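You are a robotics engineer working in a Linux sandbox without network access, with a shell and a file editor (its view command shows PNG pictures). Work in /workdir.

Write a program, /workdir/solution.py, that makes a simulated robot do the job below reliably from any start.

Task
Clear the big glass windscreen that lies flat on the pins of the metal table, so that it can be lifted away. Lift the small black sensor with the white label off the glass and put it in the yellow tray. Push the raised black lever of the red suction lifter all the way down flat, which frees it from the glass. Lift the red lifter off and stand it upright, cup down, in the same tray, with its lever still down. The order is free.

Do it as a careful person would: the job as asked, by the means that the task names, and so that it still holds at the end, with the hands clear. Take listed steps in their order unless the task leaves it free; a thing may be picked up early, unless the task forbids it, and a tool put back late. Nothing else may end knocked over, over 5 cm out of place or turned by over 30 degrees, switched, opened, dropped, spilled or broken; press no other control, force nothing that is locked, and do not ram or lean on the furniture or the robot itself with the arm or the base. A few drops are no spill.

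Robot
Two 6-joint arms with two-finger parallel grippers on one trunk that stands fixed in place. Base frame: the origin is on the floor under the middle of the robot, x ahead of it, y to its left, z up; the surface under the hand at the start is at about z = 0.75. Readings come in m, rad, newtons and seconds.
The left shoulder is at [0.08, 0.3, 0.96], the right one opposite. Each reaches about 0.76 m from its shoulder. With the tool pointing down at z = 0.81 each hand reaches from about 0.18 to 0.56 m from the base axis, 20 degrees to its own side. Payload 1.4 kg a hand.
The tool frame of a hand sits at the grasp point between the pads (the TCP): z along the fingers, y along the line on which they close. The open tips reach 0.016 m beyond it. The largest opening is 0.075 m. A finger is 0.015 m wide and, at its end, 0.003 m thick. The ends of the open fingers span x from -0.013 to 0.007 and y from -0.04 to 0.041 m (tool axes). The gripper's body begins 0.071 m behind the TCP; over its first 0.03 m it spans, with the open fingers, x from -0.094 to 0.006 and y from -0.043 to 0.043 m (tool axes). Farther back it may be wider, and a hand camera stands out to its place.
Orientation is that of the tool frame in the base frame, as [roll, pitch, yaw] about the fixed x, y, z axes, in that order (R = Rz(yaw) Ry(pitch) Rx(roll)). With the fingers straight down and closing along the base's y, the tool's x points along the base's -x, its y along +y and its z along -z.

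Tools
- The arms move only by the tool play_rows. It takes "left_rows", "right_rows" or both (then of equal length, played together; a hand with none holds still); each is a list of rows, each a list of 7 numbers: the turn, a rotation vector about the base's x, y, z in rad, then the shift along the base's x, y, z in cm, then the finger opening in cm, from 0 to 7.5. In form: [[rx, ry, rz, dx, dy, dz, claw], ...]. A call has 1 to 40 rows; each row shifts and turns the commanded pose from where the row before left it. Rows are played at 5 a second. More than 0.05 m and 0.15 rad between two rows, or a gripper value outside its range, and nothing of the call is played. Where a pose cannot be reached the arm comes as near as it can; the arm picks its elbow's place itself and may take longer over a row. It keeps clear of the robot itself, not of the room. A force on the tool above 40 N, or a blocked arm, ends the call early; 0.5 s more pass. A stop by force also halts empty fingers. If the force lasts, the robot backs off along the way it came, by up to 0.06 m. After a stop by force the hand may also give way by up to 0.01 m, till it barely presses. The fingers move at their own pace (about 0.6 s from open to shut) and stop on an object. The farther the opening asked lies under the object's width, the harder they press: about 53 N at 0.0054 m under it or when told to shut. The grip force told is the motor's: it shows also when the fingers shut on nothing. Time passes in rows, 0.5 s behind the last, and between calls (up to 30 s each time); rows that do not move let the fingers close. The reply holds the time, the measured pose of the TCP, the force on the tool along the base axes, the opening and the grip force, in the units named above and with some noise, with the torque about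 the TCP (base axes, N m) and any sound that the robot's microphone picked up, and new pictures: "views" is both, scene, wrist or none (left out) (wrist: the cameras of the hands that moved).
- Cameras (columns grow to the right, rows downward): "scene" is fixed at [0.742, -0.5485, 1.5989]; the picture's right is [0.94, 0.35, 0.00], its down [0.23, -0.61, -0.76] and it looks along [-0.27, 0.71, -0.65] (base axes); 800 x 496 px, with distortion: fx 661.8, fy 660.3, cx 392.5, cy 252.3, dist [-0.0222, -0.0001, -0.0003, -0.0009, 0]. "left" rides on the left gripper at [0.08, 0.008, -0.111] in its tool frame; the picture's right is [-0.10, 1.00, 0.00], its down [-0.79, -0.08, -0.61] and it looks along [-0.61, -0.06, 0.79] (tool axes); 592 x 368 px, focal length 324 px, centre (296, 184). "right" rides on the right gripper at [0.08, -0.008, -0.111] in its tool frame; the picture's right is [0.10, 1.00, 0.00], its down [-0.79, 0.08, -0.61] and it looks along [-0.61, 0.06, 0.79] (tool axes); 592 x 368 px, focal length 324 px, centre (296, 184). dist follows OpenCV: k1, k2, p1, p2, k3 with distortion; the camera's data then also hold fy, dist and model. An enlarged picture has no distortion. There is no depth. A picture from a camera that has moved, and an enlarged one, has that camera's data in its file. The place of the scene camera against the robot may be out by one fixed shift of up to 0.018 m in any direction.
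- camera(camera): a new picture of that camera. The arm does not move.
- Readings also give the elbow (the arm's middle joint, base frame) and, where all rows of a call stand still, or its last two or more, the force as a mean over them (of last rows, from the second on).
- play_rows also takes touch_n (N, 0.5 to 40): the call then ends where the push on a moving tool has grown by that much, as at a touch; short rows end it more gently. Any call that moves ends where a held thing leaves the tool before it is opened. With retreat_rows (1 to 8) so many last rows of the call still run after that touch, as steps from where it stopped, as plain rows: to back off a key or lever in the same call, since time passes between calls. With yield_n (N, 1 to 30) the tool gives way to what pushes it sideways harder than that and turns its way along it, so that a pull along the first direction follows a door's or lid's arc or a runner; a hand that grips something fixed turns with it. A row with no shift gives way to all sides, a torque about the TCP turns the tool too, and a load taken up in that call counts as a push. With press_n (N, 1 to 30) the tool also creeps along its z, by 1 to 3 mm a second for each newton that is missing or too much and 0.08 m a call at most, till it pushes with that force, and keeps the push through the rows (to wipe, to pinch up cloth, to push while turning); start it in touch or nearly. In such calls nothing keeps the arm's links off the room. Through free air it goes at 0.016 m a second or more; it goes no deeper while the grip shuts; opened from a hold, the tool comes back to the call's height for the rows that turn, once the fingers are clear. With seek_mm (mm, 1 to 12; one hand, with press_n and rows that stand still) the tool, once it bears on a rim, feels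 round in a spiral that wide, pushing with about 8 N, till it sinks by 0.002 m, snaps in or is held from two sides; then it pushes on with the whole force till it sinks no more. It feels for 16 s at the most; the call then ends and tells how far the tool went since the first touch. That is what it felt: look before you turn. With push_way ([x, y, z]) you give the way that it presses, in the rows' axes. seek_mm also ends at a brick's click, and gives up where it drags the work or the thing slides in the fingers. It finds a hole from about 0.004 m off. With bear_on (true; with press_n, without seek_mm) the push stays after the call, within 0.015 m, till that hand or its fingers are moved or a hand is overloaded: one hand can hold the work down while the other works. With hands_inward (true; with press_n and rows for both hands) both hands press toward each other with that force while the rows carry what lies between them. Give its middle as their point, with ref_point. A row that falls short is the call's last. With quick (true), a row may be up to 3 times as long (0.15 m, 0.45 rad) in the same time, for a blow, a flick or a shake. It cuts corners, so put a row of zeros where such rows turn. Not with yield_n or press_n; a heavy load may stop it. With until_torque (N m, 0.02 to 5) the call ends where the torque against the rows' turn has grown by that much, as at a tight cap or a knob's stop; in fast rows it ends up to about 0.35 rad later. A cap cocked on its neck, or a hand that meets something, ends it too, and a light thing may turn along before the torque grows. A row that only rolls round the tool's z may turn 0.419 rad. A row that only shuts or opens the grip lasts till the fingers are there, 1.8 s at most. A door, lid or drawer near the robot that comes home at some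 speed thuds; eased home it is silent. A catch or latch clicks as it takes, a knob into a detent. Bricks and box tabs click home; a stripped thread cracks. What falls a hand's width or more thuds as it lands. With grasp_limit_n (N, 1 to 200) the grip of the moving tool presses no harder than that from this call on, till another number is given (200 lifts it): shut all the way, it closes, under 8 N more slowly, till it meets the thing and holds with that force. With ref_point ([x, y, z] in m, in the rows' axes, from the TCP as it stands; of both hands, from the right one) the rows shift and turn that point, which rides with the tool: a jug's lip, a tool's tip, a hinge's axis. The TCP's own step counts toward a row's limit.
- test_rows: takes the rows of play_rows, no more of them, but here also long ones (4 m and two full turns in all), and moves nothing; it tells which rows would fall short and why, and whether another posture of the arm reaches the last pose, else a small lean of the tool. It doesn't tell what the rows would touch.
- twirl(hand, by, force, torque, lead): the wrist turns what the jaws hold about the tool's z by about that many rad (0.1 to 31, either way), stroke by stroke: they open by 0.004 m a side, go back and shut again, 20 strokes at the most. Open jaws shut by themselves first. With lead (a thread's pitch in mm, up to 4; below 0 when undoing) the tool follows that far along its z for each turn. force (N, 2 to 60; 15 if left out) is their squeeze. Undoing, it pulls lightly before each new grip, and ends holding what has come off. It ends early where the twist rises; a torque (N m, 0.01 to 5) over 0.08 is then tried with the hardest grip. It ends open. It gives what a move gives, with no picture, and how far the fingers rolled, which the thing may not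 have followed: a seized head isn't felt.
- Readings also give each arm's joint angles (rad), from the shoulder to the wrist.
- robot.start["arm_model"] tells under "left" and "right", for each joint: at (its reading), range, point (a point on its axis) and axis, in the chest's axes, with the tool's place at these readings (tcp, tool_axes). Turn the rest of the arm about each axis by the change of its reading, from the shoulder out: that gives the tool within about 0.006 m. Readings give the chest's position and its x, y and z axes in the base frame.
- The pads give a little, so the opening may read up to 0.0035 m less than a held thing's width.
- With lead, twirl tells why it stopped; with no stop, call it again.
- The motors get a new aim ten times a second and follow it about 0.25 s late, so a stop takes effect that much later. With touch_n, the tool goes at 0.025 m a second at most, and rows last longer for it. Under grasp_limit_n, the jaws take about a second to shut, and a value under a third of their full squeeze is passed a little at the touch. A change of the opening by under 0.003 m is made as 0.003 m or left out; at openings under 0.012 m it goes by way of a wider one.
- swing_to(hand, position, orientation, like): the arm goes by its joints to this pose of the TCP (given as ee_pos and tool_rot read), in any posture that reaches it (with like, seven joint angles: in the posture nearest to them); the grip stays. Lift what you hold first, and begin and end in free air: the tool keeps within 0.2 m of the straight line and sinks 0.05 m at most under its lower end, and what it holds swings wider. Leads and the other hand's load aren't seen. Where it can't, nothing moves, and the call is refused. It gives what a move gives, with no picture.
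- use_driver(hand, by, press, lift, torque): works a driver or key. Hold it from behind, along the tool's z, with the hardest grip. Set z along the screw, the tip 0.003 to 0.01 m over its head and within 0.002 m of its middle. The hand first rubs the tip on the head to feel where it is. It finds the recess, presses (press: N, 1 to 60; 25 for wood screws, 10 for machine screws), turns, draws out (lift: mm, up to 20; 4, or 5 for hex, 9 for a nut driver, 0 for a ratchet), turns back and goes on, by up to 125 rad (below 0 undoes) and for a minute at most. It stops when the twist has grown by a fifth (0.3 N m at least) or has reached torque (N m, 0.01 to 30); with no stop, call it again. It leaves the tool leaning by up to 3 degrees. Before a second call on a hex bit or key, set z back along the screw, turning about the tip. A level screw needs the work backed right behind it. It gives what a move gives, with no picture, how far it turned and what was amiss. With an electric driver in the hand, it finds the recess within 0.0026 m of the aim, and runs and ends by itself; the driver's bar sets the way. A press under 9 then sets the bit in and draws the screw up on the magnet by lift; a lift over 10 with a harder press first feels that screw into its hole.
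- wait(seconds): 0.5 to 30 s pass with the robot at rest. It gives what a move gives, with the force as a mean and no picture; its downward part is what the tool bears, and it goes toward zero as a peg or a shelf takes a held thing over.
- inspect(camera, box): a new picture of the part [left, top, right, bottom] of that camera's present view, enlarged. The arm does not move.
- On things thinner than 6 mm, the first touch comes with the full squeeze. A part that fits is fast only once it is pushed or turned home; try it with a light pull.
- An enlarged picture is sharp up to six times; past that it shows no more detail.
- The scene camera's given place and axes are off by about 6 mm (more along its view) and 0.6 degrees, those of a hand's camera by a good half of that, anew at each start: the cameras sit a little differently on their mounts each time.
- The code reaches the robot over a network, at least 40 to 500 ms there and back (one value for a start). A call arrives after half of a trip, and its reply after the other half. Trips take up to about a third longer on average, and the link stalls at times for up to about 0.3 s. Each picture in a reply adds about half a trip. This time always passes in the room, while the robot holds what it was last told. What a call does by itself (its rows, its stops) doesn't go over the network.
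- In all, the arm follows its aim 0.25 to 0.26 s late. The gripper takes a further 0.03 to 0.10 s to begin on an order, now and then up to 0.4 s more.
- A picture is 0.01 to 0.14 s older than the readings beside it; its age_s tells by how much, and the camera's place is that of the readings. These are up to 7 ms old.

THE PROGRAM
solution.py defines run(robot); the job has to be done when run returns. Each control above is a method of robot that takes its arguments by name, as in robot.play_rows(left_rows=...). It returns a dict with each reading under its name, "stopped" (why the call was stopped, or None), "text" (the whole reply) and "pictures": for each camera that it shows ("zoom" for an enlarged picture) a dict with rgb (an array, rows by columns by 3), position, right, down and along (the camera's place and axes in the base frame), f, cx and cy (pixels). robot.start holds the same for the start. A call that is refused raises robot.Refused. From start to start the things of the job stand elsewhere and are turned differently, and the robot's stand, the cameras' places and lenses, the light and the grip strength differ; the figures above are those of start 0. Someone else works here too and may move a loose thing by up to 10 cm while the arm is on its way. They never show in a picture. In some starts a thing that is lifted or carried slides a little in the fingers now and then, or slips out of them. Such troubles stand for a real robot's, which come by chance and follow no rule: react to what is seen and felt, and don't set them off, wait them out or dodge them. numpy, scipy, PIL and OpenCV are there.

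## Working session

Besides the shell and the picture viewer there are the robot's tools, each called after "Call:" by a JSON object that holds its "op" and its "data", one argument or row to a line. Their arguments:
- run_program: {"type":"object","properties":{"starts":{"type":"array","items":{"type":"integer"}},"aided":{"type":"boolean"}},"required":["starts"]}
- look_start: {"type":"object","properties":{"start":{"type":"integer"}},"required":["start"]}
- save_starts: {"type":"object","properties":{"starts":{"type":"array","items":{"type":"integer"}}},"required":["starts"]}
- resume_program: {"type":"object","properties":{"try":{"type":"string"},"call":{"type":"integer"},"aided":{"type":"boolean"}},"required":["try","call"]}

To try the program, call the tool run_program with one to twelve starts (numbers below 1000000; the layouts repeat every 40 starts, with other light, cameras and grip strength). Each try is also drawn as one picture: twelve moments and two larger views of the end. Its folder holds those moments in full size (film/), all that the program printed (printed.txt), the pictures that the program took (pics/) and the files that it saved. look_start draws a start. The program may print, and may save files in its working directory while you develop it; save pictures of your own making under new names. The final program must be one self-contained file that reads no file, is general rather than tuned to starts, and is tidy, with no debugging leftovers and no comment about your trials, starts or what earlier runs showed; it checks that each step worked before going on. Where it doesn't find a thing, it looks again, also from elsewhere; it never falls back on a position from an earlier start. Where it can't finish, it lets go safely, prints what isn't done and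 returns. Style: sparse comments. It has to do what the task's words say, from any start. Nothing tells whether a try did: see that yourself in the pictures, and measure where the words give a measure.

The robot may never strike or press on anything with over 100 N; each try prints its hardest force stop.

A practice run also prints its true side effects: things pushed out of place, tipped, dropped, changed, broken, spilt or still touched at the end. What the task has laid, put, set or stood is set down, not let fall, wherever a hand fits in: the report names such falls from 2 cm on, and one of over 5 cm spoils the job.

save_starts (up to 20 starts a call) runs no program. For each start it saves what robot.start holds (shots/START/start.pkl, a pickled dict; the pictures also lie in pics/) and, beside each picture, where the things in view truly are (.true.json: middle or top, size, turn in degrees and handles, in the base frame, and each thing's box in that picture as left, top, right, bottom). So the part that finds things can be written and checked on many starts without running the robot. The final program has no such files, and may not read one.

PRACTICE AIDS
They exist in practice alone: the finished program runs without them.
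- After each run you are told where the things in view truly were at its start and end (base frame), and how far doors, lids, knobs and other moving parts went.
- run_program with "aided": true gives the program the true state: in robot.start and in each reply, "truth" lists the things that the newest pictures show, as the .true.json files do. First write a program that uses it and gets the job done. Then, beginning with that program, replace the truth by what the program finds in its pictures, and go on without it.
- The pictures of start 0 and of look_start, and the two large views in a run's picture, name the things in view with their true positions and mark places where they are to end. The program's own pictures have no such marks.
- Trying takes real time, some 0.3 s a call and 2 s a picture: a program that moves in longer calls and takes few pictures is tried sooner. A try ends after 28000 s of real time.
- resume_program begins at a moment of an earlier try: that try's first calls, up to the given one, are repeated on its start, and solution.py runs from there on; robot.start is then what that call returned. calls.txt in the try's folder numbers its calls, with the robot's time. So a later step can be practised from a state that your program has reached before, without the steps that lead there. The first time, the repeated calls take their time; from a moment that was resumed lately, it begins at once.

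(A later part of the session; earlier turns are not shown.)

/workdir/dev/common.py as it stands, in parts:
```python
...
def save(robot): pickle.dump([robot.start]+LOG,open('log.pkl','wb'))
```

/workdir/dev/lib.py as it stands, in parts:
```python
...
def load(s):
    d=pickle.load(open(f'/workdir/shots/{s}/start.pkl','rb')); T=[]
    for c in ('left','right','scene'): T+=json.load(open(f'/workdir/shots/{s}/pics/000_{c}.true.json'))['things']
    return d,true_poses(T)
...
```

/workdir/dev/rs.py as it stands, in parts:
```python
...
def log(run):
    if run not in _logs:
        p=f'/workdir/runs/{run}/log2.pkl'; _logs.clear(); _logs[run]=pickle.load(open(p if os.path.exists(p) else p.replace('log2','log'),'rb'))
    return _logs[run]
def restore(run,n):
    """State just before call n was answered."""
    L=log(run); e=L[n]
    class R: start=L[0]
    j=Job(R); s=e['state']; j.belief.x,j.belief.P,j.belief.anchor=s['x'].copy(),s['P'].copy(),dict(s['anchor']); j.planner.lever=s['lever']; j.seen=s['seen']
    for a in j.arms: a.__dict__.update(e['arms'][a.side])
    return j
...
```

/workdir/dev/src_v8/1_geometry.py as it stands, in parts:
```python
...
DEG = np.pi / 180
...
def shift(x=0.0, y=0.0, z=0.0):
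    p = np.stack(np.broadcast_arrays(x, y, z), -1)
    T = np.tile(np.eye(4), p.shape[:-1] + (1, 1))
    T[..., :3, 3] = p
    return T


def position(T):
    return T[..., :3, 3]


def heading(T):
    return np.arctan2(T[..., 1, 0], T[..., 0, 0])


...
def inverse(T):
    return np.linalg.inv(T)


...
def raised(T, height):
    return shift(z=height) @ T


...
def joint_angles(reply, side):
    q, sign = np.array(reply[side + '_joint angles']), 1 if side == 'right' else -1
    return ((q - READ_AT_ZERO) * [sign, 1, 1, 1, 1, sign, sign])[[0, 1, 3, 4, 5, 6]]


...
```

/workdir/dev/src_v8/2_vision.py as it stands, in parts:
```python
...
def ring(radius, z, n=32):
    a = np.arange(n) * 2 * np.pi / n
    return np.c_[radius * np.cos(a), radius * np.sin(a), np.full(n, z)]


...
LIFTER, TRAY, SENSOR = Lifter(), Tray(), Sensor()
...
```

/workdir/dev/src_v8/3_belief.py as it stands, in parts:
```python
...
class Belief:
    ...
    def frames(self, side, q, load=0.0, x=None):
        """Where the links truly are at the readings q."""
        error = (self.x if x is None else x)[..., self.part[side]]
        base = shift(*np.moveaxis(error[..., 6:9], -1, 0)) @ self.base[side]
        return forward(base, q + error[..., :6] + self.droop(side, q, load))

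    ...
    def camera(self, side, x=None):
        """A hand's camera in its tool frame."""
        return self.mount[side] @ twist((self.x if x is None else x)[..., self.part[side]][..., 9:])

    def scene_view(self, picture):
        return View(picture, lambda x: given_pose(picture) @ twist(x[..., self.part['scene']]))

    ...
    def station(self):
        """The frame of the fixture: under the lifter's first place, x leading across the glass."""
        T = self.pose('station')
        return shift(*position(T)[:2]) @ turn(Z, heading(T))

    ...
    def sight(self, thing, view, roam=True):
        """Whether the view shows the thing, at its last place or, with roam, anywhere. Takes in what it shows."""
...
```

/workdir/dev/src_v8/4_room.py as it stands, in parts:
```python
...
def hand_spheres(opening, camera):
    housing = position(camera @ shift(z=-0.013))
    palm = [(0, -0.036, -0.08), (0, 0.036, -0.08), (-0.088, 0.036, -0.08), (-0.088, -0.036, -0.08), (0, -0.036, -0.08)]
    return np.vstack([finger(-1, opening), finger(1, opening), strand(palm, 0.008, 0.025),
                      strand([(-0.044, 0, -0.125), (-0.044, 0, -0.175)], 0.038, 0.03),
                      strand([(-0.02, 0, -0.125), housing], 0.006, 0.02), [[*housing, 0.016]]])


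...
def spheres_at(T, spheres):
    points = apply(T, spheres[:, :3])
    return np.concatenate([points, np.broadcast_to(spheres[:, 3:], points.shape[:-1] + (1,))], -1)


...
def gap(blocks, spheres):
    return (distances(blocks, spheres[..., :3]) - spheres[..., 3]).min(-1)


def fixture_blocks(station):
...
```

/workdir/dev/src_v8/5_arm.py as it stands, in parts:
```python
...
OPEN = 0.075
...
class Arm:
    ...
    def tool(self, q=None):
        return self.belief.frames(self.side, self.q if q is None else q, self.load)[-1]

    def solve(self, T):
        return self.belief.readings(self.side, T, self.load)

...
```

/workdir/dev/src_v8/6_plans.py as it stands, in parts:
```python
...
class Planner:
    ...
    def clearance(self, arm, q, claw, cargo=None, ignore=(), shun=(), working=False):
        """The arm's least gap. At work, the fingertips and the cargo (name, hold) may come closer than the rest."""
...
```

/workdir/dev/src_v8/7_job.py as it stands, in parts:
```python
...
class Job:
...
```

```bash
cd /workdir && cat dev/src/3_belief.py dev/src/4_room.py dev/debug.py dev/rs.py dev/ev.sh
```

```text
# ---------------------------------------------------------------- what is known of the robot and the things

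SIDES = ('left', 'right')
HAND_WEIGHT, HAND_MIDDLE = 11.0, (-0.044, 0, -0.105)
FLEX = np.array([0, 0, 0, 0.014, 0.024, 0])
UNSEEN = np.array([0.5 * DEG, 0.5 * DEG, 0.4, 0.06, 0.06, 0.001])
ASKEW, ADRIFT = 7 * DEG, np.array([0.3, 0.3, 0.4, 0.06, 0.06, 0.03])


def merit(fit):
    return fit.quality * fit.extent


class Belief:
    """A Kalman filter over the errors of the arms and cameras and the poses of the things."""

    def __init__(self, start):
        arm = np.r_[np.array([1, 1.2, 1.6, 4.5, 2.2, 2.6]) * DEG, [0.03] * 3, [0.45 * DEG] * 3, [0.0035] * 3]
        spreads = dict(left=arm, right=arm, scene=np.r_[[0.6 * DEG] * 3, [0.014] * 3],
                       station=UNSEEN, lifter=UNSEEN, sensor=UNSEEN, tray=UNSEEN)
        ends = np.cumsum([len(s) for s in spreads.values()])
        self.part = {name: slice(end - len(s), end) for (name, s), end in zip(spreads.items(), ends)}
        self.x = np.zeros(ends[-1])
        self.P = np.diag(np.concatenate(list(spreads.values())) ** 2)
        self.anchor, self.base, self.mount, self.last_view = {}, {}, {}, {}
        for side in SIDES:
            q = self.last_view[side] = joint_angles(start, side)
            self.base[side] = arm_base(start, side)
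            read = forward(self.base[side], q)[-1]
            self.mount[side] = inverse(read) @ given_pose(start['pictures'][side])
            self.absorb(lambda x: (position(self.frames(side, q, x=x)[-1]) - position(read)) / 0.005)
            self.absorb_fingertips(side, start)

    def droop(self, side, q, load):
        frames = forward(self.base[side], q)
        return FLEX * (HAND_WEIGHT * leverage(frames, HAND_MIDDLE) + load * leverage(frames, (0, 0, 0)))

    def frames(self, side, q, load=0.0, x=None):
        """Where the links truly are at the readings q."""
        error = (self.x if x is None else x)[..., self.part[side]]
        base = shift(*np.moveaxis(error[..., 6:9], -1, 0)) @ self.base[side]
        return forward(base, q + error[..., :6] + self.droop(side, q, load))

    def readings(self, side, T, load=0.0):
        """The joint readings at which the tool truly has the pose T."""
        error = self.x[self.part[side]]
        q = backward(shift(*error[6:9]) @ self.base[side], T) - error[:6]
        return q - self.droop(side, q, load)

    def wrist_error(self, side):
        return self.x[self.part[side]][3]

    def camera(self, side, x=None):
        """A hand's camera in its tool frame."""
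        return self.mount[side] @ twist((self.x if x is None else x)[..., self.part[side]][..., 9:])

    def scene_view(self, picture):
        return View(picture, lambda x: given_pose(picture) @ twist(x[..., self.part['scene']]))

    def hand_view(self, side, picture, q, load, free):
        joints = np.arange(6) + self.part[side].start
        self.P[joints, joints] += (0.12 * DEG) ** 2 * min(1, np.abs(q - self.last_view[side]).max())
        self.last_view[side] = q
        return View(picture, lambda x: self.frames(side, q, load, x)[-1] @ self.camera(side, x), free)

    def pose(self, name, x=None):
        return self.anchor[name] @ twist((self.x if x is None else x)[..., self.part[name]])

    def put(self, name, T, spread=UNSEEN):
        part = self.part[name]
        self.anchor[name], self.x[part] = T, 0
        self.P[part, :] = self.P[:, part] = 0
        self.P[part, part] = np.diag(spread ** 2)

    def copy(self, name, to):
        new, old = self.part[to], self.part[name]
        self.anchor[to], self.x[new] = self.anchor[name], self.x[old]
        self.P[new, :] = self.P[old, :]
        self.P[:, new] = self.P[:, old]

    def linear(self, function, x):
        values = function(np.vstack([x, x + 1e-5 * np.eye(len(x))]))
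        return values[0], (values[1:] - values[0]).T / 1e-5

    def absorb(self, residual, gate=np.inf):
        """Takes in a measurement whose residuals have unit variance, unless it is too surprising."""
        x = self.x
        for _ in range(3):
            value, H = self.linear(residual, x)
            value = value + H @ (self.x - x)
            weight = inverse(H @ self.P @ H.T + np.eye(len(value)))
            x = self.x - self.P @ H.T @ weight @ value
        if value @ weight @ value > gate:
            return False
        self.x, self.P = x, self.P - self.P @ H.T @ weight @ H @ self.P
        return True

    def absorb_fingertips(self, side, reply):
        view, half = View(reply['pictures'][side], None), reply[side + '_gripper_width'] / 2 + 0.0015
        tips, seen = np.array([[0.0055, -half, 0.0155], [0.0055, half, 0.0155]]), fingertips(view.rgb, side)
        self.absorb(lambda x: (view.pixels(apply(inverse(self.camera(side, x)), tips)) - seen).reshape(len(x), 4), 25)

    # ------------------------------------------------------------ supports

    def station(self):
        """The frame of the fixture: under the lifter's first place, x leading across the glass."""
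        T = self.pose('station')
        return shift(*position(T)[:2]) @ turn(Z, heading(T))

    def ground(self, support, x, y):
        if 'station' not in self.anchor:
            return np.where(np.hypot(x, y) > 0.35, LIFTER_SEAT, np.nan)
        across, along, _ = np.moveaxis(apply(inverse(self.station()), np.stack([x, y, 0 * x], -1)), -1, 0)
        if support == 'glass':
            return np.where((across > GLASS_EDGE - 0.02) & (across < 0.3) & (np.abs(along + 0.1) < 0.45),
                            glass_height(along), np.nan)
        return np.where((across > TABLE_EDGE - 0.04) & (across < 0) & (np.abs(along) < 0.5), TABLE_TOP, np.nan)

    def over_tray(self, T):
        return 'tray' in self.anchor and (np.abs(position(inverse(self.pose('tray')) @ T)[:2]) < TRAY_HALF - 0.02).all()

    def support(self, name):
        if name not in self.anchor:
            return None
        T = self.pose(name)
        return 'glass' if T[Z, 3] > 0.88 else 'tray' if name != 'tray' and self.over_tray(T) else 'table'

    def supports(self, thing):
        return ('table',) if thing is TRAY else ('glass', 'table') if thing.name in self.anchor else ('glass',)

    def stowed(self, name):
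        return self.support(name) == 'tray' and tilt(self.pose(name)) < ASKEW

    def resting(self, thing, support, x, y, yaw):
        if support != 'glass':
            in_tray = thing is not TRAY and self.over_tray(shift(x, y))
            return shift(x, y, TABLE_TOP + TRAY_FLOOR * in_tray) @ turn(Z, yaw)
        station = self.station() if 'station' in self.anchor else shift(x, y) @ turn(Z, yaw)
        across, along, _ = position(inverse(station) @ shift(x, y))
        slope = (glass_height(along + 0.001) - glass_height(along)) / 0.001
        return station @ shift(across, along, glass_height(along)) @ turn(X, slope) @ turn(Z, yaw - heading(station))

    # ------------------------------------------------------------ sightings

    def fit(self, thing, view, T):
        """Fits the thing in the view, starting from its resting pose T."""
        seen = inverse(view.pose(self.x)) @ T
        _, H = self.linear(lambda x: untwist(inverse(seen) @ inverse(view.pose(x)) @ T), self.x)
        weights = inverse(np.linalg.cholesky(H @ self.P @ H.T + np.diag((UNSEEN * [2, 2, 1, 1, 1, 3]) ** 2)))
        return thing.fit(view, seen, lambda P: weights @ untwist(inverse(seen) @ P)) if seen[Z, 3] > 0.03 else Fit()

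    def candidates(self, thing, view):
        """Resting poses, anywhere, at which the view may show the thing."""
        for support in self.supports(thing):
            for x, y, yaw in search(thing, view, view.pose(self.x), lambda x, y: self.ground(support, x, y)):
                if thing.two_way:
                    expected = heading(self.pose(thing.name)) if thing.name in self.anchor else np.arctan2(y, x)
                    yaw += np.pi * np.round((expected - yaw) / np.pi)
                yield from (self.resting(thing, support, x, y, yaw) @ other for other in thing.lookalikes)

    def sight(self, thing, view, roam=True):
        """Whether the view shows the thing, at its last place or, with roam, anywhere. Takes in what it shows."""
        fit = self.fit(thing, view, self.pose(thing.name)) if thing.name in self.anchor else Fit()
        if roam and merit(fit) < 0.8:
            best = max((self.fit(thing, view, T) for T in self.candidates(thing, view)), key=merit, default=fit)
            fit = best if merit(best) > max(0.7, merit(fit) + 0.1) else fit
        if fit.quality < 0.55 or fit.extent < 0.2:
            return False
        Q, U = np.linalg.qr(fit.jacobian)
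        floor = np.diag(np.r_[[0.3 * DEG] * 3, [0.0005 + 0.002 * fit.pose[Z, 3]] * 3] ** 2)
        eye = position(inverse(fit.pose))
        floor[3:, 3:] += np.outer(eye, eye) * (thing.grazing_error * (eye[:2] @ eye[:2]) / eye[Z] ** 2) ** 2
        whiten = inverse(np.linalg.cholesky(np.eye(6) + U @ floor @ U.T))

        def residual(x):
            off = untwist(inverse(view.pose(x) @ fit.pose) @ self.pose(thing.name, x))
            return (off @ U.T + Q.T @ fit.left) @ whiten.T

        if thing.name in self.anchor and self.absorb(residual, gate=30):
            return True
        if not roam or merit(fit) < 0.7:
            return False
        T = view.pose(self.x) @ fit.pose
        rest = self.resting(thing, 'glass' if T[Z, 3] > 0.88 else 'table', *position(T)[:2], heading(T))
        contents = {name: inverse(self.pose('tray')) @ self.pose(name) for name in BODIES
                    if thing is TRAY and self.support(name) == 'tray'}
        self.put(thing.name, *((rest, UNSEEN) if tilt(inverse(rest) @ T) < ASKEW else (T, ADRIFT)))
        self.absorb(residual)
        for name, relative in contents.items():
            self.put(name, self.pose('tray') @ relative)
        if 'station' not in self.anchor and thing is LIFTER:
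            self.copy('lifter', 'station')
        return True

    def hold(self, picture, side, hold):
        """The hold on the lifter, as the hand's camera shows it."""
        view, spread, fits = View(picture, None), np.r_[np.array([3, 8, 3]) * DEG, 0.008, 0.012, 0.008], []
        for slid in (0, -0.015, 0.015, -0.03, 0.03):
            expected = inverse(shift(y=slid) @ hold @ self.camera(side))
            fits.append(LIFTER.fit(view, expected, lambda P: untwist(inverse(expected) @ P) / spread))
            if merit(fits[-1]) > 0.9:
                break
        best = max(fits, key=merit)
        return inverse(self.camera(side) @ best.pose) if merit(best) > 0.5 else hold


# ---------------------------------------------------------------- clearance

def strand(points, radius, spacing=0.012):
    """Spheres (x, y, z, radius) along a polyline."""
    points = np.array(points, float)
    runs = [np.linspace(a, b, 2 + int(np.linalg.norm(b - a) / spacing))[1:] for a, b in zip(points, points[1:])]
    points = np.vstack([points[:1]] + runs)
    return np.c_[points, np.full(len(points), radius)]


def finger(sign, opening):
    y = opening / 2
    edges = [[(0.0055, y, 0.0155), (0.0055, y, -0.071)],
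             [(0.0055, y + 0.003, 0.0155), (0.0055, y + 0.009, -0.02), (0.0055, y + 0.021, -0.06)],
             [(-0.004, y + 0.002, 0.0155), (-0.014, y + 0.005, 0), (-0.04, y + 0.013, -0.03), (-0.09, y + 0.02, -0.06)]]
    return np.vstack([strand(edge, 0, 0.016) for edge in edges]) * [1, sign, 1, 1]


def hand_spheres(opening, camera):
    housing = position(camera @ shift(z=-0.013))
    palm = [(0, -0.036, -0.08), (0, 0.036, -0.08), (-0.088, 0.036, -0.08), (-0.088, -0.036, -0.08), (0, -0.036, -0.08)]
    return np.vstack([finger(-1, opening), finger(1, opening), strand(palm, 0.008, 0.025),
                      strand([(-0.044, 0, -0.125), (-0.044, 0, -0.175)], 0.038, 0.03),
                      strand([(-0.02, 0, -0.125), housing], 0.006, 0.02), [[*housing, 0.016]]])


SHELF_EDGE = 0.156
LINK_SPHERES = {1: strand([(0, 0, 0), (0, 0, UPPER_ARM)], 0.045, 0.06),
                2: strand([(-0.03, 0, 0), (-0.05, 0, 0.06), (0, 0, FOREARM)], 0.04, 0.05),
                3: np.array([[-0.03, 0, 0.04, 0.04]]),
                4: np.array([[-0.05, 0, 0, 0.04]])}
LIFTER_SPHERES = np.c_[np.vstack([ring(CUP_RADIUS, 0, 28), ring(0.03, 0, 6),
                                  [(-LEVER_LENGTH, y, PIVOT_HEIGHT - 0.003) for y in (-0.013, 0.013)]]), np.zeros(36)]
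SENSOR_SPHERES = np.vstack([strand([(*(SENSOR_HALF - 0.004) * (x, y), z)
                                    for x, y in ((-1, -1), (1, -1), (1, 1), (-1, 1), (-1, -1))], 0, 0.015)
                            for z in (0, SENSOR_HEIGHT)])


def spheres_at(T, spheres):
    points = apply(T, spheres[:, :3])
    return np.concatenate([points, np.broadcast_to(spheres[:, 3:], points.shape[:-1] + (1,))], -1)


def block(frame, x, y, z, rounding=0.0):
    """An upright block between the given bounds in a frame."""
    bounds = np.array([x, y, z], float)
    return inverse(frame @ shift(*bounds.mean(1))), (bounds[:, 1] - bounds[:, 0]) / 2, rounding


def post(frame, x, y, radius, z):
    return block(frame, (x - radius, x + radius), (y - radius, y + radius), z, radius)


def beyond_corner(a, b):
    return np.hypot(np.maximum(a, 0), np.maximum(b, 0)) + np.minimum(np.maximum(a, b), 0)


def distances(blocks, points):
    """From each point to the nearest block; negative inside."""
    nearest = np.full(points.shape[:-1], np.inf)
    for T, half, rounding in blocks:
        x, y, z = np.moveaxis(np.abs(points @ T[:3, :3].T + T[:3, 3]) - half + [rounding, rounding, 0], -1, 0)
        nearest = np.minimum(nearest, beyond_corner(beyond_corner(x, y) - rounding, z))
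    return nearest


def gap(blocks, spheres):
    return (distances(blocks, spheres[..., :3]) - spheres[..., 3]).min(-1)


def fixture_blocks(station):
    blocks = [block(station, (TABLE_EDGE, 1), (-1.5, 0.6), (0.6, TABLE_TOP)),
              block(station, (-0.04, 1), (-1.5, 0.3), (TABLE_TOP, 0.92)),
              block(station, (-0.149, -0.103), (-0.75, -0.215), (TABLE_TOP, 0.808)),
              block(station, (-0.16, -0.09), (0.16, 0.21), (TABLE_TOP, 1.005)),
              *(post(station, -0.126, y, 0.031, (0.8, 1.0)) for y in (-0.291, -0.661))]
    bounds = (0.32, 0.08, -0.1, -0.24, -0.4, -1.2)
    for high, low in zip(bounds, bounds[1:]):
        rise = glass_height(high) - glass_height(low)
        pane = station @ shift(0, low, glass_height(low) + 0.0005) @ turn(X, rise / (high - low))
        blocks.append(block(pane, (GLASS_EDGE, 1), (0, high - low), (-0.015, 0)))
    return blocks


def trunk_blocks():
    return [block(np.eye(4), (-0.1, SHELF_EDGE), (-0.43, 0.43), (0.8, 0.85)),
            post(np.eye(4), -0.03, 0, 0.04, (0.85, 2))]


def arm_blocks(frames):
    return [post(frames[1], 0, 0, 0.05, (-0.12, UPPER_ARM + 0.04)),
            post(frames[2], -0.02, 0, 0.07, (0, FOREARM + 0.06)),
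            block(frames[-1], (-0.13, 0.1), (-0.06, 0.06), (-0.25, 0.016))]


def tray_blocks(T):
    (x, y), z = TRAY_HALF, (-0.02, TRAY_HEIGHT)
    return [block(T @ turn(Z, a), *sides, z) for a in (0, np.pi)
            for sides in (((x - TRAY_WALL, x), (-y, y)), ((-x, x), (y - TRAY_WALL, y)))]


def sensor_blocks(T):
    return [block(T, *np.outer(SENSOR_HALF, (-1, 1)), (-0.02, SENSOR_HEIGHT), 0.004)]


def lifter_blocks(T):
    return [post(T, 0, 0, CUP_RADIUS, (-0.02, 0.016)), post(T, 0, 0, 0.035, (0, 0.024)),
            post(T @ shift(z=BAR_HEIGHT) @ turn(X, np.pi / 2), 0, 0, BAR_RADIUS, (-BAR_HALF, BAR_HALF)),
            *(post(T, 0, y, 0.009, (0, BAR_HEIGHT)) for y in (-0.0488, 0.0488))]


def lever_blocks(T, angle):
    return [block(T @ shift(z=PIVOT_HEIGHT) @ turn(Y, angle), (-LEVER_LENGTH, 0), (-0.013, 0.013), (-0.03, 0.003))]


# ================= development harness
import pickle, time, traceback
np.set_printoptions(precision=1, suppress=True, linewidth=200)
LOG, EVENTS, TRUTH, NOW = [], [], {}, {'n': 0, 't': 0}
def ev(*a):
    EVENTS.append('%3d %5.1f ' % (NOW['n'], NOW['t']) + ' '.join(map(str, a)))
class Spy:
    def __init__(s, robot): s.robot, s.start, s.Refused = robot, robot.start, robot.Refused; s.take(robot.start)
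    def take(s, r):
        NOW['t'] = r.get('time_s', NOW['t'])
        for t in r.get('truth') or []: TRUTH[t['name']] = {**TRUTH.get(t['name'], {}), **t}
    def __getattr__(s, name):
        def call(**k):
            r = getattr(s.robot, name)(**k); NOW['n'] += 1; s.take(r)
            j = NOW.get('job')
            LOG.append(dict(n=NOW['n'], name=name, reply=r, args=k, arms=j and {a.side: dict(load=a.load, held=a.held, hold=a.hold, goal=a.goal.copy(), aim=a.aim.copy(), trim=a.trim.copy(), claw=a.claw, q=a.q.copy(), width=a.width) for a in j.arms},
                            state=j and dict(x=j.belief.x.copy(), P=j.belief.P.copy(), anchor=dict(j.belief.anchor), lever=j.planner.lever, seen={k: set(v) for k, v in j.seen.items()})))
            if 'heard' in r['text']: ev('   ', [x for x in r['text'].split('\n') if 'heard' in x])
            if r.get('stopped'): ev('   STOP', r['stopped'])
            return r
        return call
def true_pose(name):
    t = TRUTH.get({'lifter': 'suction lifter', 'tray': 'kit tray', 'sensor': 'rain sensor'}[name])
    if not t or 'centre' not in t: return None
    c = np.array(t['centre']); yaw = t['yaw'] + (90 if name == 'lifter' else 0)
    return c, yaw, t.get('tilt')
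def err(b, name):
    t = true_pose(name)
    if t is None or name not in b.anchor: return ''
    T = b.pose(name) @ shift(z={'lifter': 0.0485, 'tray': 0.0175, 'sensor': 0.011}[name]); m = 360 if name == 'sensor' else 180
    return 'err ' + str(np.r_[1000 * (position(T) - t[0]), (heading(T) / DEG - t[1] + m / 2) % m - m / 2].round().astype(int))
def wrap(cls, name, after):
    f = getattr(cls, name)
    def g(s, *a, **k):
        r = f(s, *a, **k); after(s, r, *a, **k); return r
    setattr(cls, name, g)
def lean_of(T): return np.degrees(np.arccos(-T[2, 2]))
wrap(Belief, 'fit', lambda s, r, *a: NOW.setdefault('q', []).append('%.2f/%.1f' % (r.quality, r.extent)))
_sight = Belief.sight
def sight(s, thing, view, roam=True):
    rel = lambda: position(inverse(view.pose(s.x)) @ s.pose(thing.name)) if thing.name in s.anchor else np.full(3, np.nan)
    NOW['q'] = []; a = rel(); anchor = s.anchor.get(thing.name); r = _sight(s, thing, view, roam); b = rel()
    ev('    sight', thing.name, 'scene' if view.f > 450 else 'hand', 'ok' if r else 'MISS', 'NEW' * (s.anchor.get(thing.name) is not anchor), ' '.join(NOW['q'][:4]), 'd', 1000 * (b - a), 'range %.2f' % np.linalg.norm(b), err(s, thing.name)); return r
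Belief.sight = sight
_hold = Belief.hold
def hold(s, view, side, h):
    r = _hold(s, view, side, h); v = untwist(h @ inverse(r)); ev('    hold', 'MISS' * (r is h), v[:3] / DEG, v[3:] * 1000); return r
Belief.hold = hold
_lever = lever_angle
def lever_angle(*a):
    r = _lever(*a); ev('    lever seen %.0f' % (r / DEG), 'true', TRUTH.get('red lifter lever', {}).get('now')); return r
def state(a): return 'miss %s lean %.0f q %s' % ((1000 * a.miss()).round().astype(int), lean_of(a.tool()), np.array2string(a.q, precision=2))
wrap(Job, 'travel', lambda s, r, a, q: ev('  travel', a.side, state(a), held_err(a), things()))
wrap(Arm, 'settle', lambda a, r, *x, **k: ev('  settle', (1000 * a.miss()).round().astype(int), 'trim', a.trim / DEG))
def in_tray(name):
    t, y = true_pose(name), true_pose('tray')
    if not t or not y or t[0][2] > 0.9: return ''
    return ' tray' + str((1000 * position(inverse(shift(*y[0]) @ turn(Z, y[1] * DEG)) @ shift(*t[0]))[:2]).round().astype(int))
def held_err(a):
    if not a.held or not true_pose(a.held): return ''
    return 'HELD' + str((1000 * (position(a.tool() @ inverse(a.hold) @ shift(z={'lifter': 0.0485, 'sensor': 0.011}[a.held])) - true_pose(a.held)[0])).round().astype(int))
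def things(): return ' '.join('%s %s y%.0f t%s%s' % (n[0], (1000 * t[0]).round().astype(int), t[1], t[2], in_tray(n)) for n in ('sensor', 'lifter') for t in [true_pose(n)] if t)
wrap(Arm, 'slide', lambda a, r, *x, **k: ev('  slide', (1000 * a.miss()).round().astype(int), (1000 * position(a.tool())).round().astype(int), held_err(a), things(), TRUTH.get('red lifter lever', {}).get('now', '')))
wrap(Arm, 'grip', lambda a, r, c: ev('  grip', c, a.width, things()))
def announce(name):
    f = getattr(Job, name)
    def g(s, *a, **k):
        p = a[0] if a and isinstance(a[0], Plan) else None
        ev(name.upper(), *(['cost %.1f' % p.cost, p.arm and 'lean %.0f' % lean_of(p.stages[1])] if p else [x.name for x in a if hasattr(x, 'name')]))
        try: return f(s, *a, **k)
        except Setback as e: ev('SETBACK in', name, e); raise
    setattr(Job, name, g)
for _n in ('fetch_sensor', 'drag_sensor', 'place_sensor', 'push_lever', 'fetch_lifter', 'place_lifter', 'approach', 'look', 'find', 'pull_tray'): announce(_n)
def planned(s, r, plan, thing):
    if plan.arm.held:
        T = inverse(s.belief.pose("tray")) @ r[2] @ inverse(plan.arm.hold)
        ev('  spot', (1000 * position(T)).round().astype(int), 'yaw %.0f tilt %.0f' % (heading(T) / DEG, tilt(T) / DEG), 'tray', err(s.belief, 'tray'))
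wrap(Job, 'approach', planned)
def run(robot):
    t0 = time.process_time()
    try:
        job = NOW['job'] = Job(Spy(robot)); job.run()
    except Exception:
        print(traceback.format_exc()[-900:]); ev(traceback.format_exc())
    b = NOW['job'].belief
    for s in SIDES: ev(s, b.x[b.part[s]][:6] / DEG, b.x[b.part[s]][6:9] * 1000, b.x[b.part[s]][9:12] / DEG, b.x[b.part[s]][12:] * 1000)
    print('calls', NOW['n'], 'time', NOW['t'], 'cpu %.0f' % (time.process_time() - t0))
    open('events.txt', 'w').write('\n'.join(EVENTS) + '\n'); pickle.dump([robot.start] + LOG, open('log.pkl', 'wb'))
import sys,pickle,os,glob,time
exec(''.join(open(f).read() for f in sorted(glob.glob('/workdir/dev/src/*.py'))))
np.set_printoptions(precision=3,suppress=True,linewidth=200)
_logs={}
def log(run):
    if run not in _logs:
        p=f'/workdir/runs/{run}/log2.pkl'; _logs.clear(); _logs[run]=pickle.load(open(p if os.path.exists(p) else p.replace('log2','log'),'rb'))
    return _logs[run]
def restore(run,n):
    """State just before call n was answered."""
    L=log(run); e=L[n]
    class R: start=L[0]
    j=Job(R); s=e['state']; j.belief.x,j.belief.P,j.belief.anchor=s['x'].copy(),s['P'].copy(),dict(s['anchor']); j.planner.lever=s['lever']; j.seen=s['seen']
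    for a in j.arms: a.__dict__.update(e['arms'][a.side])
    return j
def expose(rgb,g):
    if g==1: return np.asarray(rgb)
    x=np.asarray(rgb)/255.; x=np.where(x<0.04045,x/12.92,((x+0.055)/1.055)**2.4)*g; x=np.clip(x,0,1)
    return (255*np.where(x<0.0031308,12.92*x,1.055*x**(1/2.4)-0.055)).round().astype(np.uint8)
def view_of(j,run,n,g=1):
    (cam,pic),=log(run)[n]['reply']['pictures'].items(); pic={**pic,'rgb':expose(pic['rgb'],g)}
    if cam=='scene': return j.belief.scene_view(pic),None
    a=j.arms[SIDES.index(cam)]; return j.belief.hand_view(cam,pic,a.q,a.load,a.unhidden()),a
#!/bin/sh
grep -v "lever seen\|settle" /workdir/runs/$1/events.txt | sed 's/  */ /g; s/; the commanded.*//' | if [ -z "$3" ]; then sed 's/ l \[[^]]*\] y[-0-9]* t[-0-9None]*//'; else sed 's/ s \[[^]]*\] y[-0-9]* t[-0-9None]*//'; fi | cut -c1-150 | awk -v a=${2%-*} -v b=${2#*-} '$1>=a && $1<=b'
```

```bash
cd /workdir && ls runs | tail -40; cat runs/*_start247/printed.txt | head -30; cat runs/*_start247/calls.txt | head -20; cat dev/upics.py
```

```text
041_start232
041_start234
041_start235
041_start236
041_start237
042_start0
042_start17
042_start18
042_start21
042_start24
042_start3
042_start32
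042_start35
042_start38
042_start4
042_start6
042_start75
043_start0
043_start10
043_start27
043_start34
043_start4
043_start40
043_start80
044_start207
044_start238
044_start239
044_start240
044_start243
044_start247
044_start264
044_start273
044_start274
044_start275
044_start280
045_start239
045_start247
045_start274
045_start275
045_start280
Setback: the right arm had to stop (stopped in row 7 (right hand): the force on the tool passed its limit at 43 N (the readings are from after the stop); the commanded pose is now the measured one).
Done.
Setback: the right arm had to stop (stopped in row 6 (right hand): the force on the tool passed its limit at 40 N (the readings are from after the stop); the commanded pose is now the measured one).
Done.
calls 112 time 250.8 cpu 25
1 9.4 s play_rows
2 10.5 s swing_to
3 13.1 s play_rows
4 14.2 s swing_to
5 20.6 s play_rows
6 21.8 s swing_to
7 33.6 s play_rows
8 34.1 s camera
9 41.2 s play_rows
10 41.6 s camera
11 47.6 s play_rows
12 52.5 s play_rows
13 52.9 s camera
14 62.9 s play_rows
15 63.3 s camera
16 65.3 s play_rows
17 68.5 s play_rows
18 70.4 s play_rows
19 72.7 s play_rows
20 81.6 s play_rows
import sys,glob
from PIL import Image,ImageDraw
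run,a,b=sys.argv[1],int(sys.argv[2]),int(sys.argv[3])
fs=[f for f in sorted(glob.glob(f'/workdir/runs/{run}/pics/*.png')) if a<=int(f.split('/')[-1][:3])<=b][:20]
c=4 if len(fs)>9 else 3; w,h=(380,236) if c==4 else (500,311)
M=Image.new('RGB',(w*c,h*((len(fs)+c-1)//c)))
for i,f in enumerate(fs):
    im=Image.open(f).convert('RGB').resize((w,h),Image.LANCZOS); ImageDraw.Draw(im).text((5,5),f.split('/')[-1][:-4],fill=(0,255,0),font_size=18); M.paste(im,(w*(i%c),h*(i//c)))
M.save('/tmp/p.png')
```

Call:
{"op": "save_starts", "data": {
  "starts": [7,47,87,127]
}}

```text
start 7: the simulator could not run this start; take another
shots/47: start.pkl, pics/000_scene.true.json, pics/000_right.true.json, pics/000_left.true.json
start 87: the simulator could not run this start; take another
start 127: the simulator could not run this start; take another
```

View /workdir/shots/47/pics/000_scene.png

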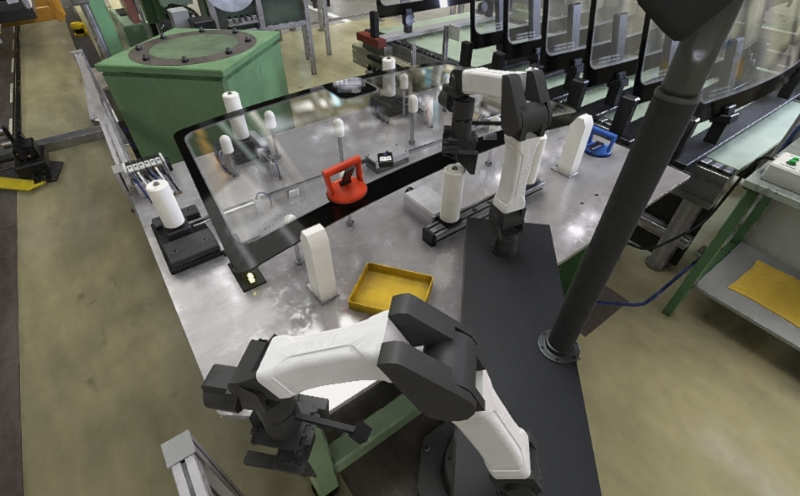

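```bash
cd /workdir && dev/ev.sh 045_start247 0-12; ls shots | sort -n | tr '\n' ' '
```

```text
 0 0.0 sight lifter scene ok NEW 1.00/1.0 d [nan nan nan] range 1.44 err [-19 -7 0 0]
 0 0.0 sight tray scene ok NEW 1.00/1.0 0.14/0.3 d [nan nan nan] range 1.51 
 0 0.0 sight sensor scene ok NEW 1.00/1.0 0.03/1.0 0.03/1.0 1.00/1.0 d [nan nan nan] range 1.59 err [-31 -43 0 0]
 3 13.0 STOP stopped in row 9 (right hand): the force on the tool passed its limit at 40 N (the readings are from after the stop)
 4 14.1 FETCH_SENSOR
 4 14.1 LOOK lifter
 5 21.0 STOP stopped in row 6 (right hand): the force on the tool passed its limit at 40 N (the readings are from after the stop)
 6 22.1 SETBACK in look the right arm had to stop (stopped in row 6 (right hand): the force on the tool passed its limit at 40 N (the readings are fro
 6 22.1 SETBACK in fetch_sensor the right arm had to stop (stopped in row 6 (right hand): the force on the tool passed its limit at 40 N (the readings
 6 22.1 FETCH_SENSOR
 6 22.1 LOOK lifter
 7 34.3 travel right miss [ 0 -1 -1] lean 29 q [-0.33 0.12 0.94 1.57 -0.08 -0.69] s [ 426 -519 981] y15 t4
 8 34.3 sight lifter hand ok 1.00/1.0 d [ 7.5 26.3 33.3] range 0.34 err [ -9 -13 0 -1]
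 8 34.3 LOOK tray
 9 41.9 travel right miss [-1 1 0] lean 10 q [ 0.42 0.39 1.65 1.18 0.14 -0.24] s [ 426 -519 981] y15 t4
 10 41.9 sight tray hand ok 1.00/1.0 d [-3.2 2.7 2.3] range 0.26 err [-13 -11 0 0]
 10 41.9 LOOK sensor
 12 53.1 travel right miss [ 0 0 -4] lean 35 q [-0.56 0.34 1. 1.33 0.47 0.52] s [ 426 -519 981] y15 t4
0 1 2 3 4 5 6 8 9 10 11 12 13 14 15 16 17 18 19 20 21 22 23 24 25 26 27 28 29 30 31 32 33 34 35 36 37 38 39 47 52 92 132 
```

```bash
cd /workdir && cat > dev/b1.py <<'EOF'
exec(open('/workdir/dev/rs.py').read())
for s in [*range(7),47,*range(8,40)]:
    st=pickle.load(open(f'/workdir/shots/{s}/start.pkl','rb'))
    class R: start=st; Refused=KeyError
    j=Job(R); b=j.belief; v=b.scene_view(st['pictures']['scene'])
    if b.sight(LIFTER,v): b.sight(TRAY,v); b.sight(SENSOR,v)
    out=[]
    for arm in j.arms:
        T=arm.tool()
        offs=np.vstack([np.zeros((1,3)),ring(0.025,0,12)])
        aside=arm.solve(shift(*offs.T)@T); up=arm.solve(shift(*offs.T)@raised(T,0.06)); nod=aside-[0,0.55,0,0,0,0]
        paths=np.concatenate([np.linspace(a,b_,6)[1:] for a,b_ in ((arm.q+0*aside,aside),(aside,up),(up,nod))])
        gO=j.planner.clearance(arm,paths,OPEN); g0=j.planner.clearance(arm,paths,0)
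        k=g0[4:].min(0).argmax()
        out.append('%s here %3.0f/%3.0f straight %3.0f/%3.0f best %2d %3.0f(%3.0f)'%(arm.side[0],1000*gO[0,0],1000*g0[0,0],1000*gO[:,0].min(),1000*g0[:,0].min(),k,1000*g0[4:,k].min(),1000*g0[:,k].min()))
    print('%2d'%s,' | '.join(out))
EOF
OMP_NUM_THREADS=1 python3 dev/b1.py
```

```text
 0 l here  48/ 48 straight  48/ 48 best  7  70( 52) | r here  99/101 straight  98/101 best 10 119(105)
 1 l here  36/ 36 straight  36/ 36 best  5  54( 39) | r here  -3/ 11 straight  -3/ 11 best  9  33( 15)
 2 l here  21/ 24 straight  20/ 23 best  5  48( 29) | r here  14/ 14 straight  12/ 12 best  8  36( 19)
 3 l here 182/182 straight 161/161 best  1 186(186) | r here  29/ 30 straight  29/ 30 best  8  44( 33)
 4 l here 154/172 straight 154/155 best  3 169(169) | r here  10/ 19 straight   9/ 19 best  5  43( 23)
 5 l here  51/ 51 straight  51/ 51 best  4  58( 52) | r here  84/ 84 straight  64/ 64 best 12  81( 81)
 6 l here  28/ 28 straight  28/ 28 best  6  45( 31) | r here  10/ 10 straight   9/  9 best  7  34( 14)
47 l here 169/175 straight 155/155 best  2 177(177) | r here  14/  5 straight  14/  5 best  7  23( 10)
 8 l here   2/  2 straight   1/  1 best  7  16(  7) | r here  49/ 54 straight  49/ 53 best  7  71( 58)
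 9 l here  45/ 45 straight  45/ 45 best  5  58( 48) | r here   0/ 14 straight  -0/ 13 best  9  37( 18)
10 l here  14/ 23 straight  13/ 23 best  5  48( 29) | r here  25/ 25 straight  24/ 24 best  8  43( 28)
11 l here  49/ 49 straight  49/ 49 best  5  58( 51) | r here  34/ 47 straight  34/ 46 best  8  66( 51)
12 l here  20/ 20 straight  20/ 20 best  7  37( 23) | r here  50/ 55 straight  49/ 54 best  8  79( 60)
13 l here  65/ 65 straight  65/ 65 best 10  69( 68) | r here  42/ 42 straight  41/ 41 best  7  61( 47)
14 l here  46/ 46 straight  46/ 46 best  5  59( 49) | r here  -1/ 11 straight  -2/ 11 best 10  36( 16)
15 l here  10/ 10 straight   9/  9 best  8  31( 14) | r here  79/ 79 straight  79/ 79 best  7  99( 83)
16 l here  19/ 19 straight  19/ 19 best  8  37( 22) | r here  85/ 85 straight  85/ 85 best  7 106( 89)
17 l here 176/176 straight 156/156 best  1 181(181) | r here  34/ 17 straight  34/ 17 best  7  32( 21)
18 l here  52/ 52 straight  52/ 52 best  7  71( 56) | r here  98/105 straight  98/105 best  7 117(110)
19 l here  25/ 38 straight  25/ 38 best  5  60( 42) | r here  50/ 50 straight  50/ 50 best  9  57( 53)
20 l here  55/ 58 straight  55/ 58 best  7  79( 62) | r here  44/ 44 straight  44/ 44 best  5  59( 47)
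21 l here  47/ 47 straight  47/ 47 best  7  68( 51) | r here 100/100 straight 100/100 best  8 119(105)
22 l here   5/ 19 straight   5/ 19 best  4  44( 24) | r here   1/  1 straight  -0/ -0 best  7  25(  6)
23 l here  49/ 49 straight  49/ 49 best  4  61( 50) | r here -10/  3 straight -11/  3 best 10  27(  8)
24 l here 174/176 straight 155/155 best  1 180(180) | r here  29/ 13 straight  29/ 13 best  7  29( 18)
25 l here  15/ 15 straight  15/ 15 best  7  32( 18) | r here  66/ 76 straight  65/ 75 best  8  98( 80)
26 l here  33/ 33 straight  33/ 33 best  6  50( 36) | r here  32/ 40 straight  32/ 39 best  8  59( 45)
27 l here  12/ 12 straight  11/ 11 best  8  29( 16) | r here  78/ 78 straight  78/ 78 best  7  98( 82)
28 l here  17/ 17 straight  15/ 15 best  8  34( 21) | r here  86/ 86 straight  86/ 86 best  7 107( 90)
29 l here  13/ 27 straight  13/ 27 best  4  52( 32) | r here  45/ 45 straight  45/ 45 best  9  60( 48)
30 l here  21/ 21 straight  21/ 21 best  6  39( 24) | r here  43/ 46 straight  42/ 44 best  8  69( 51)
31 l here  20/ 27 straight  18/ 26 best  5  51( 32) | r here  13/ 13 straight  11/ 11 best  8  34( 17)
32 l here  32/ 32 straight  32/ 32 best  5  53( 36) | r here  57/ 57 straight  57/ 57 best 10  68( 60)
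33 l here  45/ 45 straight  45/ 45 best  5  56( 47) | r here  27/ 40 straight  26/ 39 best  8  58( 43)
34 l here  18/ 18 straight  17/ 17 best  8  36( 22) | r here  78/ 78 straight  78/ 78 best  7  99( 82)
35 l here 161/161 straight 161/161 best  1 176(164) | r here  25/ 38 straight  25/ 38 best  4  55( 41)
36 l here  17/ 19 straight  16/ 17 best  5  42( 23) | r here  20/ 20 straight  18/ 18 best  8  41( 24)
37 l here  13/ 13 straight  13/ 13 best  7  28( 15) | r here  78/ 80 straight  77/ 80 best  7 101( 84)
38 l here  37/ 37 straight  37/ 37 best  5  52( 39) | r here   8/ 21 straight   8/ 21 best  9  38( 26)
39 l here  25/ 25 straight  25/ 25 best  6  44( 29) | r here  36/ 36 straight  34/ 34 best  8  59( 41)
```

```bash
cd /workdir && python3 -c "
from PIL import Image
a=Image.open('shots/47/pics/000_right.png').convert('RGB'); b=Image.open('shots/47/pics/000_scene.png').convert('RGB').crop((380,40,560,240)).resize((540,600),Image.LANCZOS)
M=Image.new('RGB',(592+540,600)); M.paste(a,(0,0)); M.paste(b,(592,0)); M.save('/tmp/p.png')"
cat > dev/b2.py <<'EOF'
exec(open('/workdir/dev/rs.py').read())
run='045_start247'; L=log(run)
j=restore(run,60); b=j.belief; arm=j.arms[1]
print('station',position(b.station()),heading(b.station())/DEG)
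for n in (0,3,4,5,6):
    r=L[n] if n==0 else L[n]['reply']; q=joint_angles(r,'right'); T=b.frames('right',q)[-1]
    print(n,q,position(inverse(b.station())@T),r['right_force'])
q0=joint_angles(L[0],'right'); T=b.frames('right',q0)[-1]
blocks=fixture_blocks(b.station())
for claw in (OPEN,0.04,0):
  for name,off in dict(none=(0,0,0),**{str(k):o for k,o in enumerate(ring(0.025,0,12))}).items():
    P=[shift(*off)@raised(T,h) for h in np.linspace(0,0.15,8)]
    sp=spheres_at(np.array(P),hand_spheres(claw,b.camera('right')))
    g=np.array([gap([bl],sp) for bl in blocks]); print(claw,name,'roller %.0f glass %.0f'%(1000*g[4:6].min(),1000*g[6:].min()),end=' | ')
  print()
EOF
OMP_NUM_THREADS=1 python3 dev/b2.py
```

```text
Traceback (most recent call last):
  File "/workdir/dev/b2.py", line 3, in <module>
    j=restore(run,60); b=j.belief; arm=j.arms[1]
  File "<string>", line 13, in restore
  File "<string>", line 1332, in __init__
AttributeError: type object 'R' has no attribute 'Refused'
```

View /tmp/p.png

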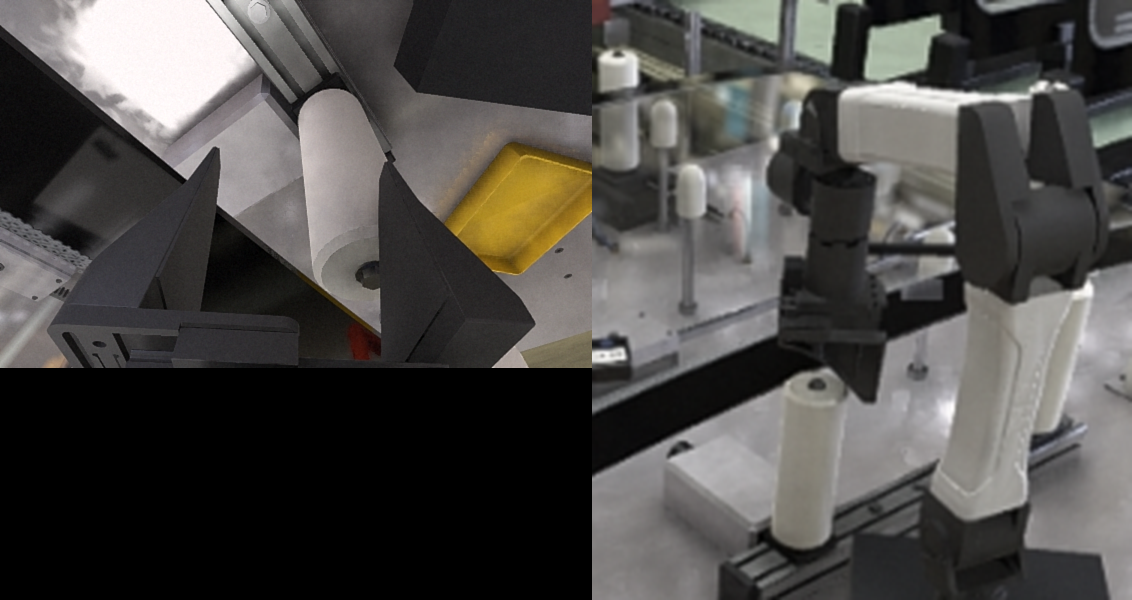

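```bash
cd /workdir && sed -i 's/class R: start=L\[0\]/class R: start=L[0]; Refused=KeyError/' dev/rs.py && OMP_NUM_THREADS=1 python3 dev/b2.py
```

```text
station [ 0.5   -0.381  0.   ] -44.84613094513007
0 [-1.306  0.023  1.95   1.191  0.01  -1.306] [-0.181 -0.415  0.886] [-1.2, -0.6, -0.4]
3 [-1.299 -0.065  1.888  1.338  0.045 -1.295] [-0.191 -0.414  0.923] [0.4, -0.5, -1.9]
4 [-1.299 -0.063  1.888  1.338  0.045 -1.295] [-0.191 -0.414  0.922] [0.0, 0.5, -0.6]
5 [-1.225  0.019  1.788  1.504  0.164 -1.197] [-0.201 -0.411  0.941] [-1.7, -0.1, -3.6]
6 [-1.225  0.019  1.79   1.505  0.169 -1.199] [-0.202 -0.412  0.941] [0.0, 0.7, 0.0]
0.075 none roller 3 glass -7 | 0.075 0 roller -19 glass -10 | 0.075 1 roller -21 glass -10 | 0.075 2 roller -11 glass -2 | 0.075 3 roller 1 glass 2 | 0.075 4 roller 13 glass 9 | 0.075 5 roller 22 glass 9 | 0.075 6 roller 27 glass 2 | 0.075 7 roller 28 glass -1 | 0.075 8 roller 22 glass -9 | 0.075 9 roller 11 glass -9 | 0.075 10 roller -2 glass -11 | 0.075 11 roller -13 glass -11 | 
0.04 none roller 3 glass -7 | 0.04 0 roller -19 glass -10 | 0.04 1 roller -21 glass -10 | 0.04 2 roller -11 glass -1 | 0.04 3 roller 1 glass 10 | 0.04 4 roller 13 glass 17 | 0.04 5 roller 22 glass 17 | 0.04 6 roller 27 glass 10 | 0.04 7 roller 28 glass -1 | 0.04 8 roller 24 glass -9 | 0.04 9 roller 16 glass -9 | 0.04 10 roller 6 glass -11 | 0.04 11 roller -7 glass -11 | 
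0 none roller 3 glass -7 | 0 0 roller -19 glass -10 | 0 1 roller -21 glass -10 | 0 2 roller -11 glass -1 | 0 3 roller 1 glass 10 | 0 4 roller 13 glass 17 | 0 5 roller 22 glass 17 | 0 6 roller 27 glass 10 | 0 7 roller 28 glass -1 | 0 8 roller 24 glass -9 | 0 9 roller 16 glass -9 | 0 10 roller 6 glass -11 | 0 11 roller -7 glass -11 | 
```

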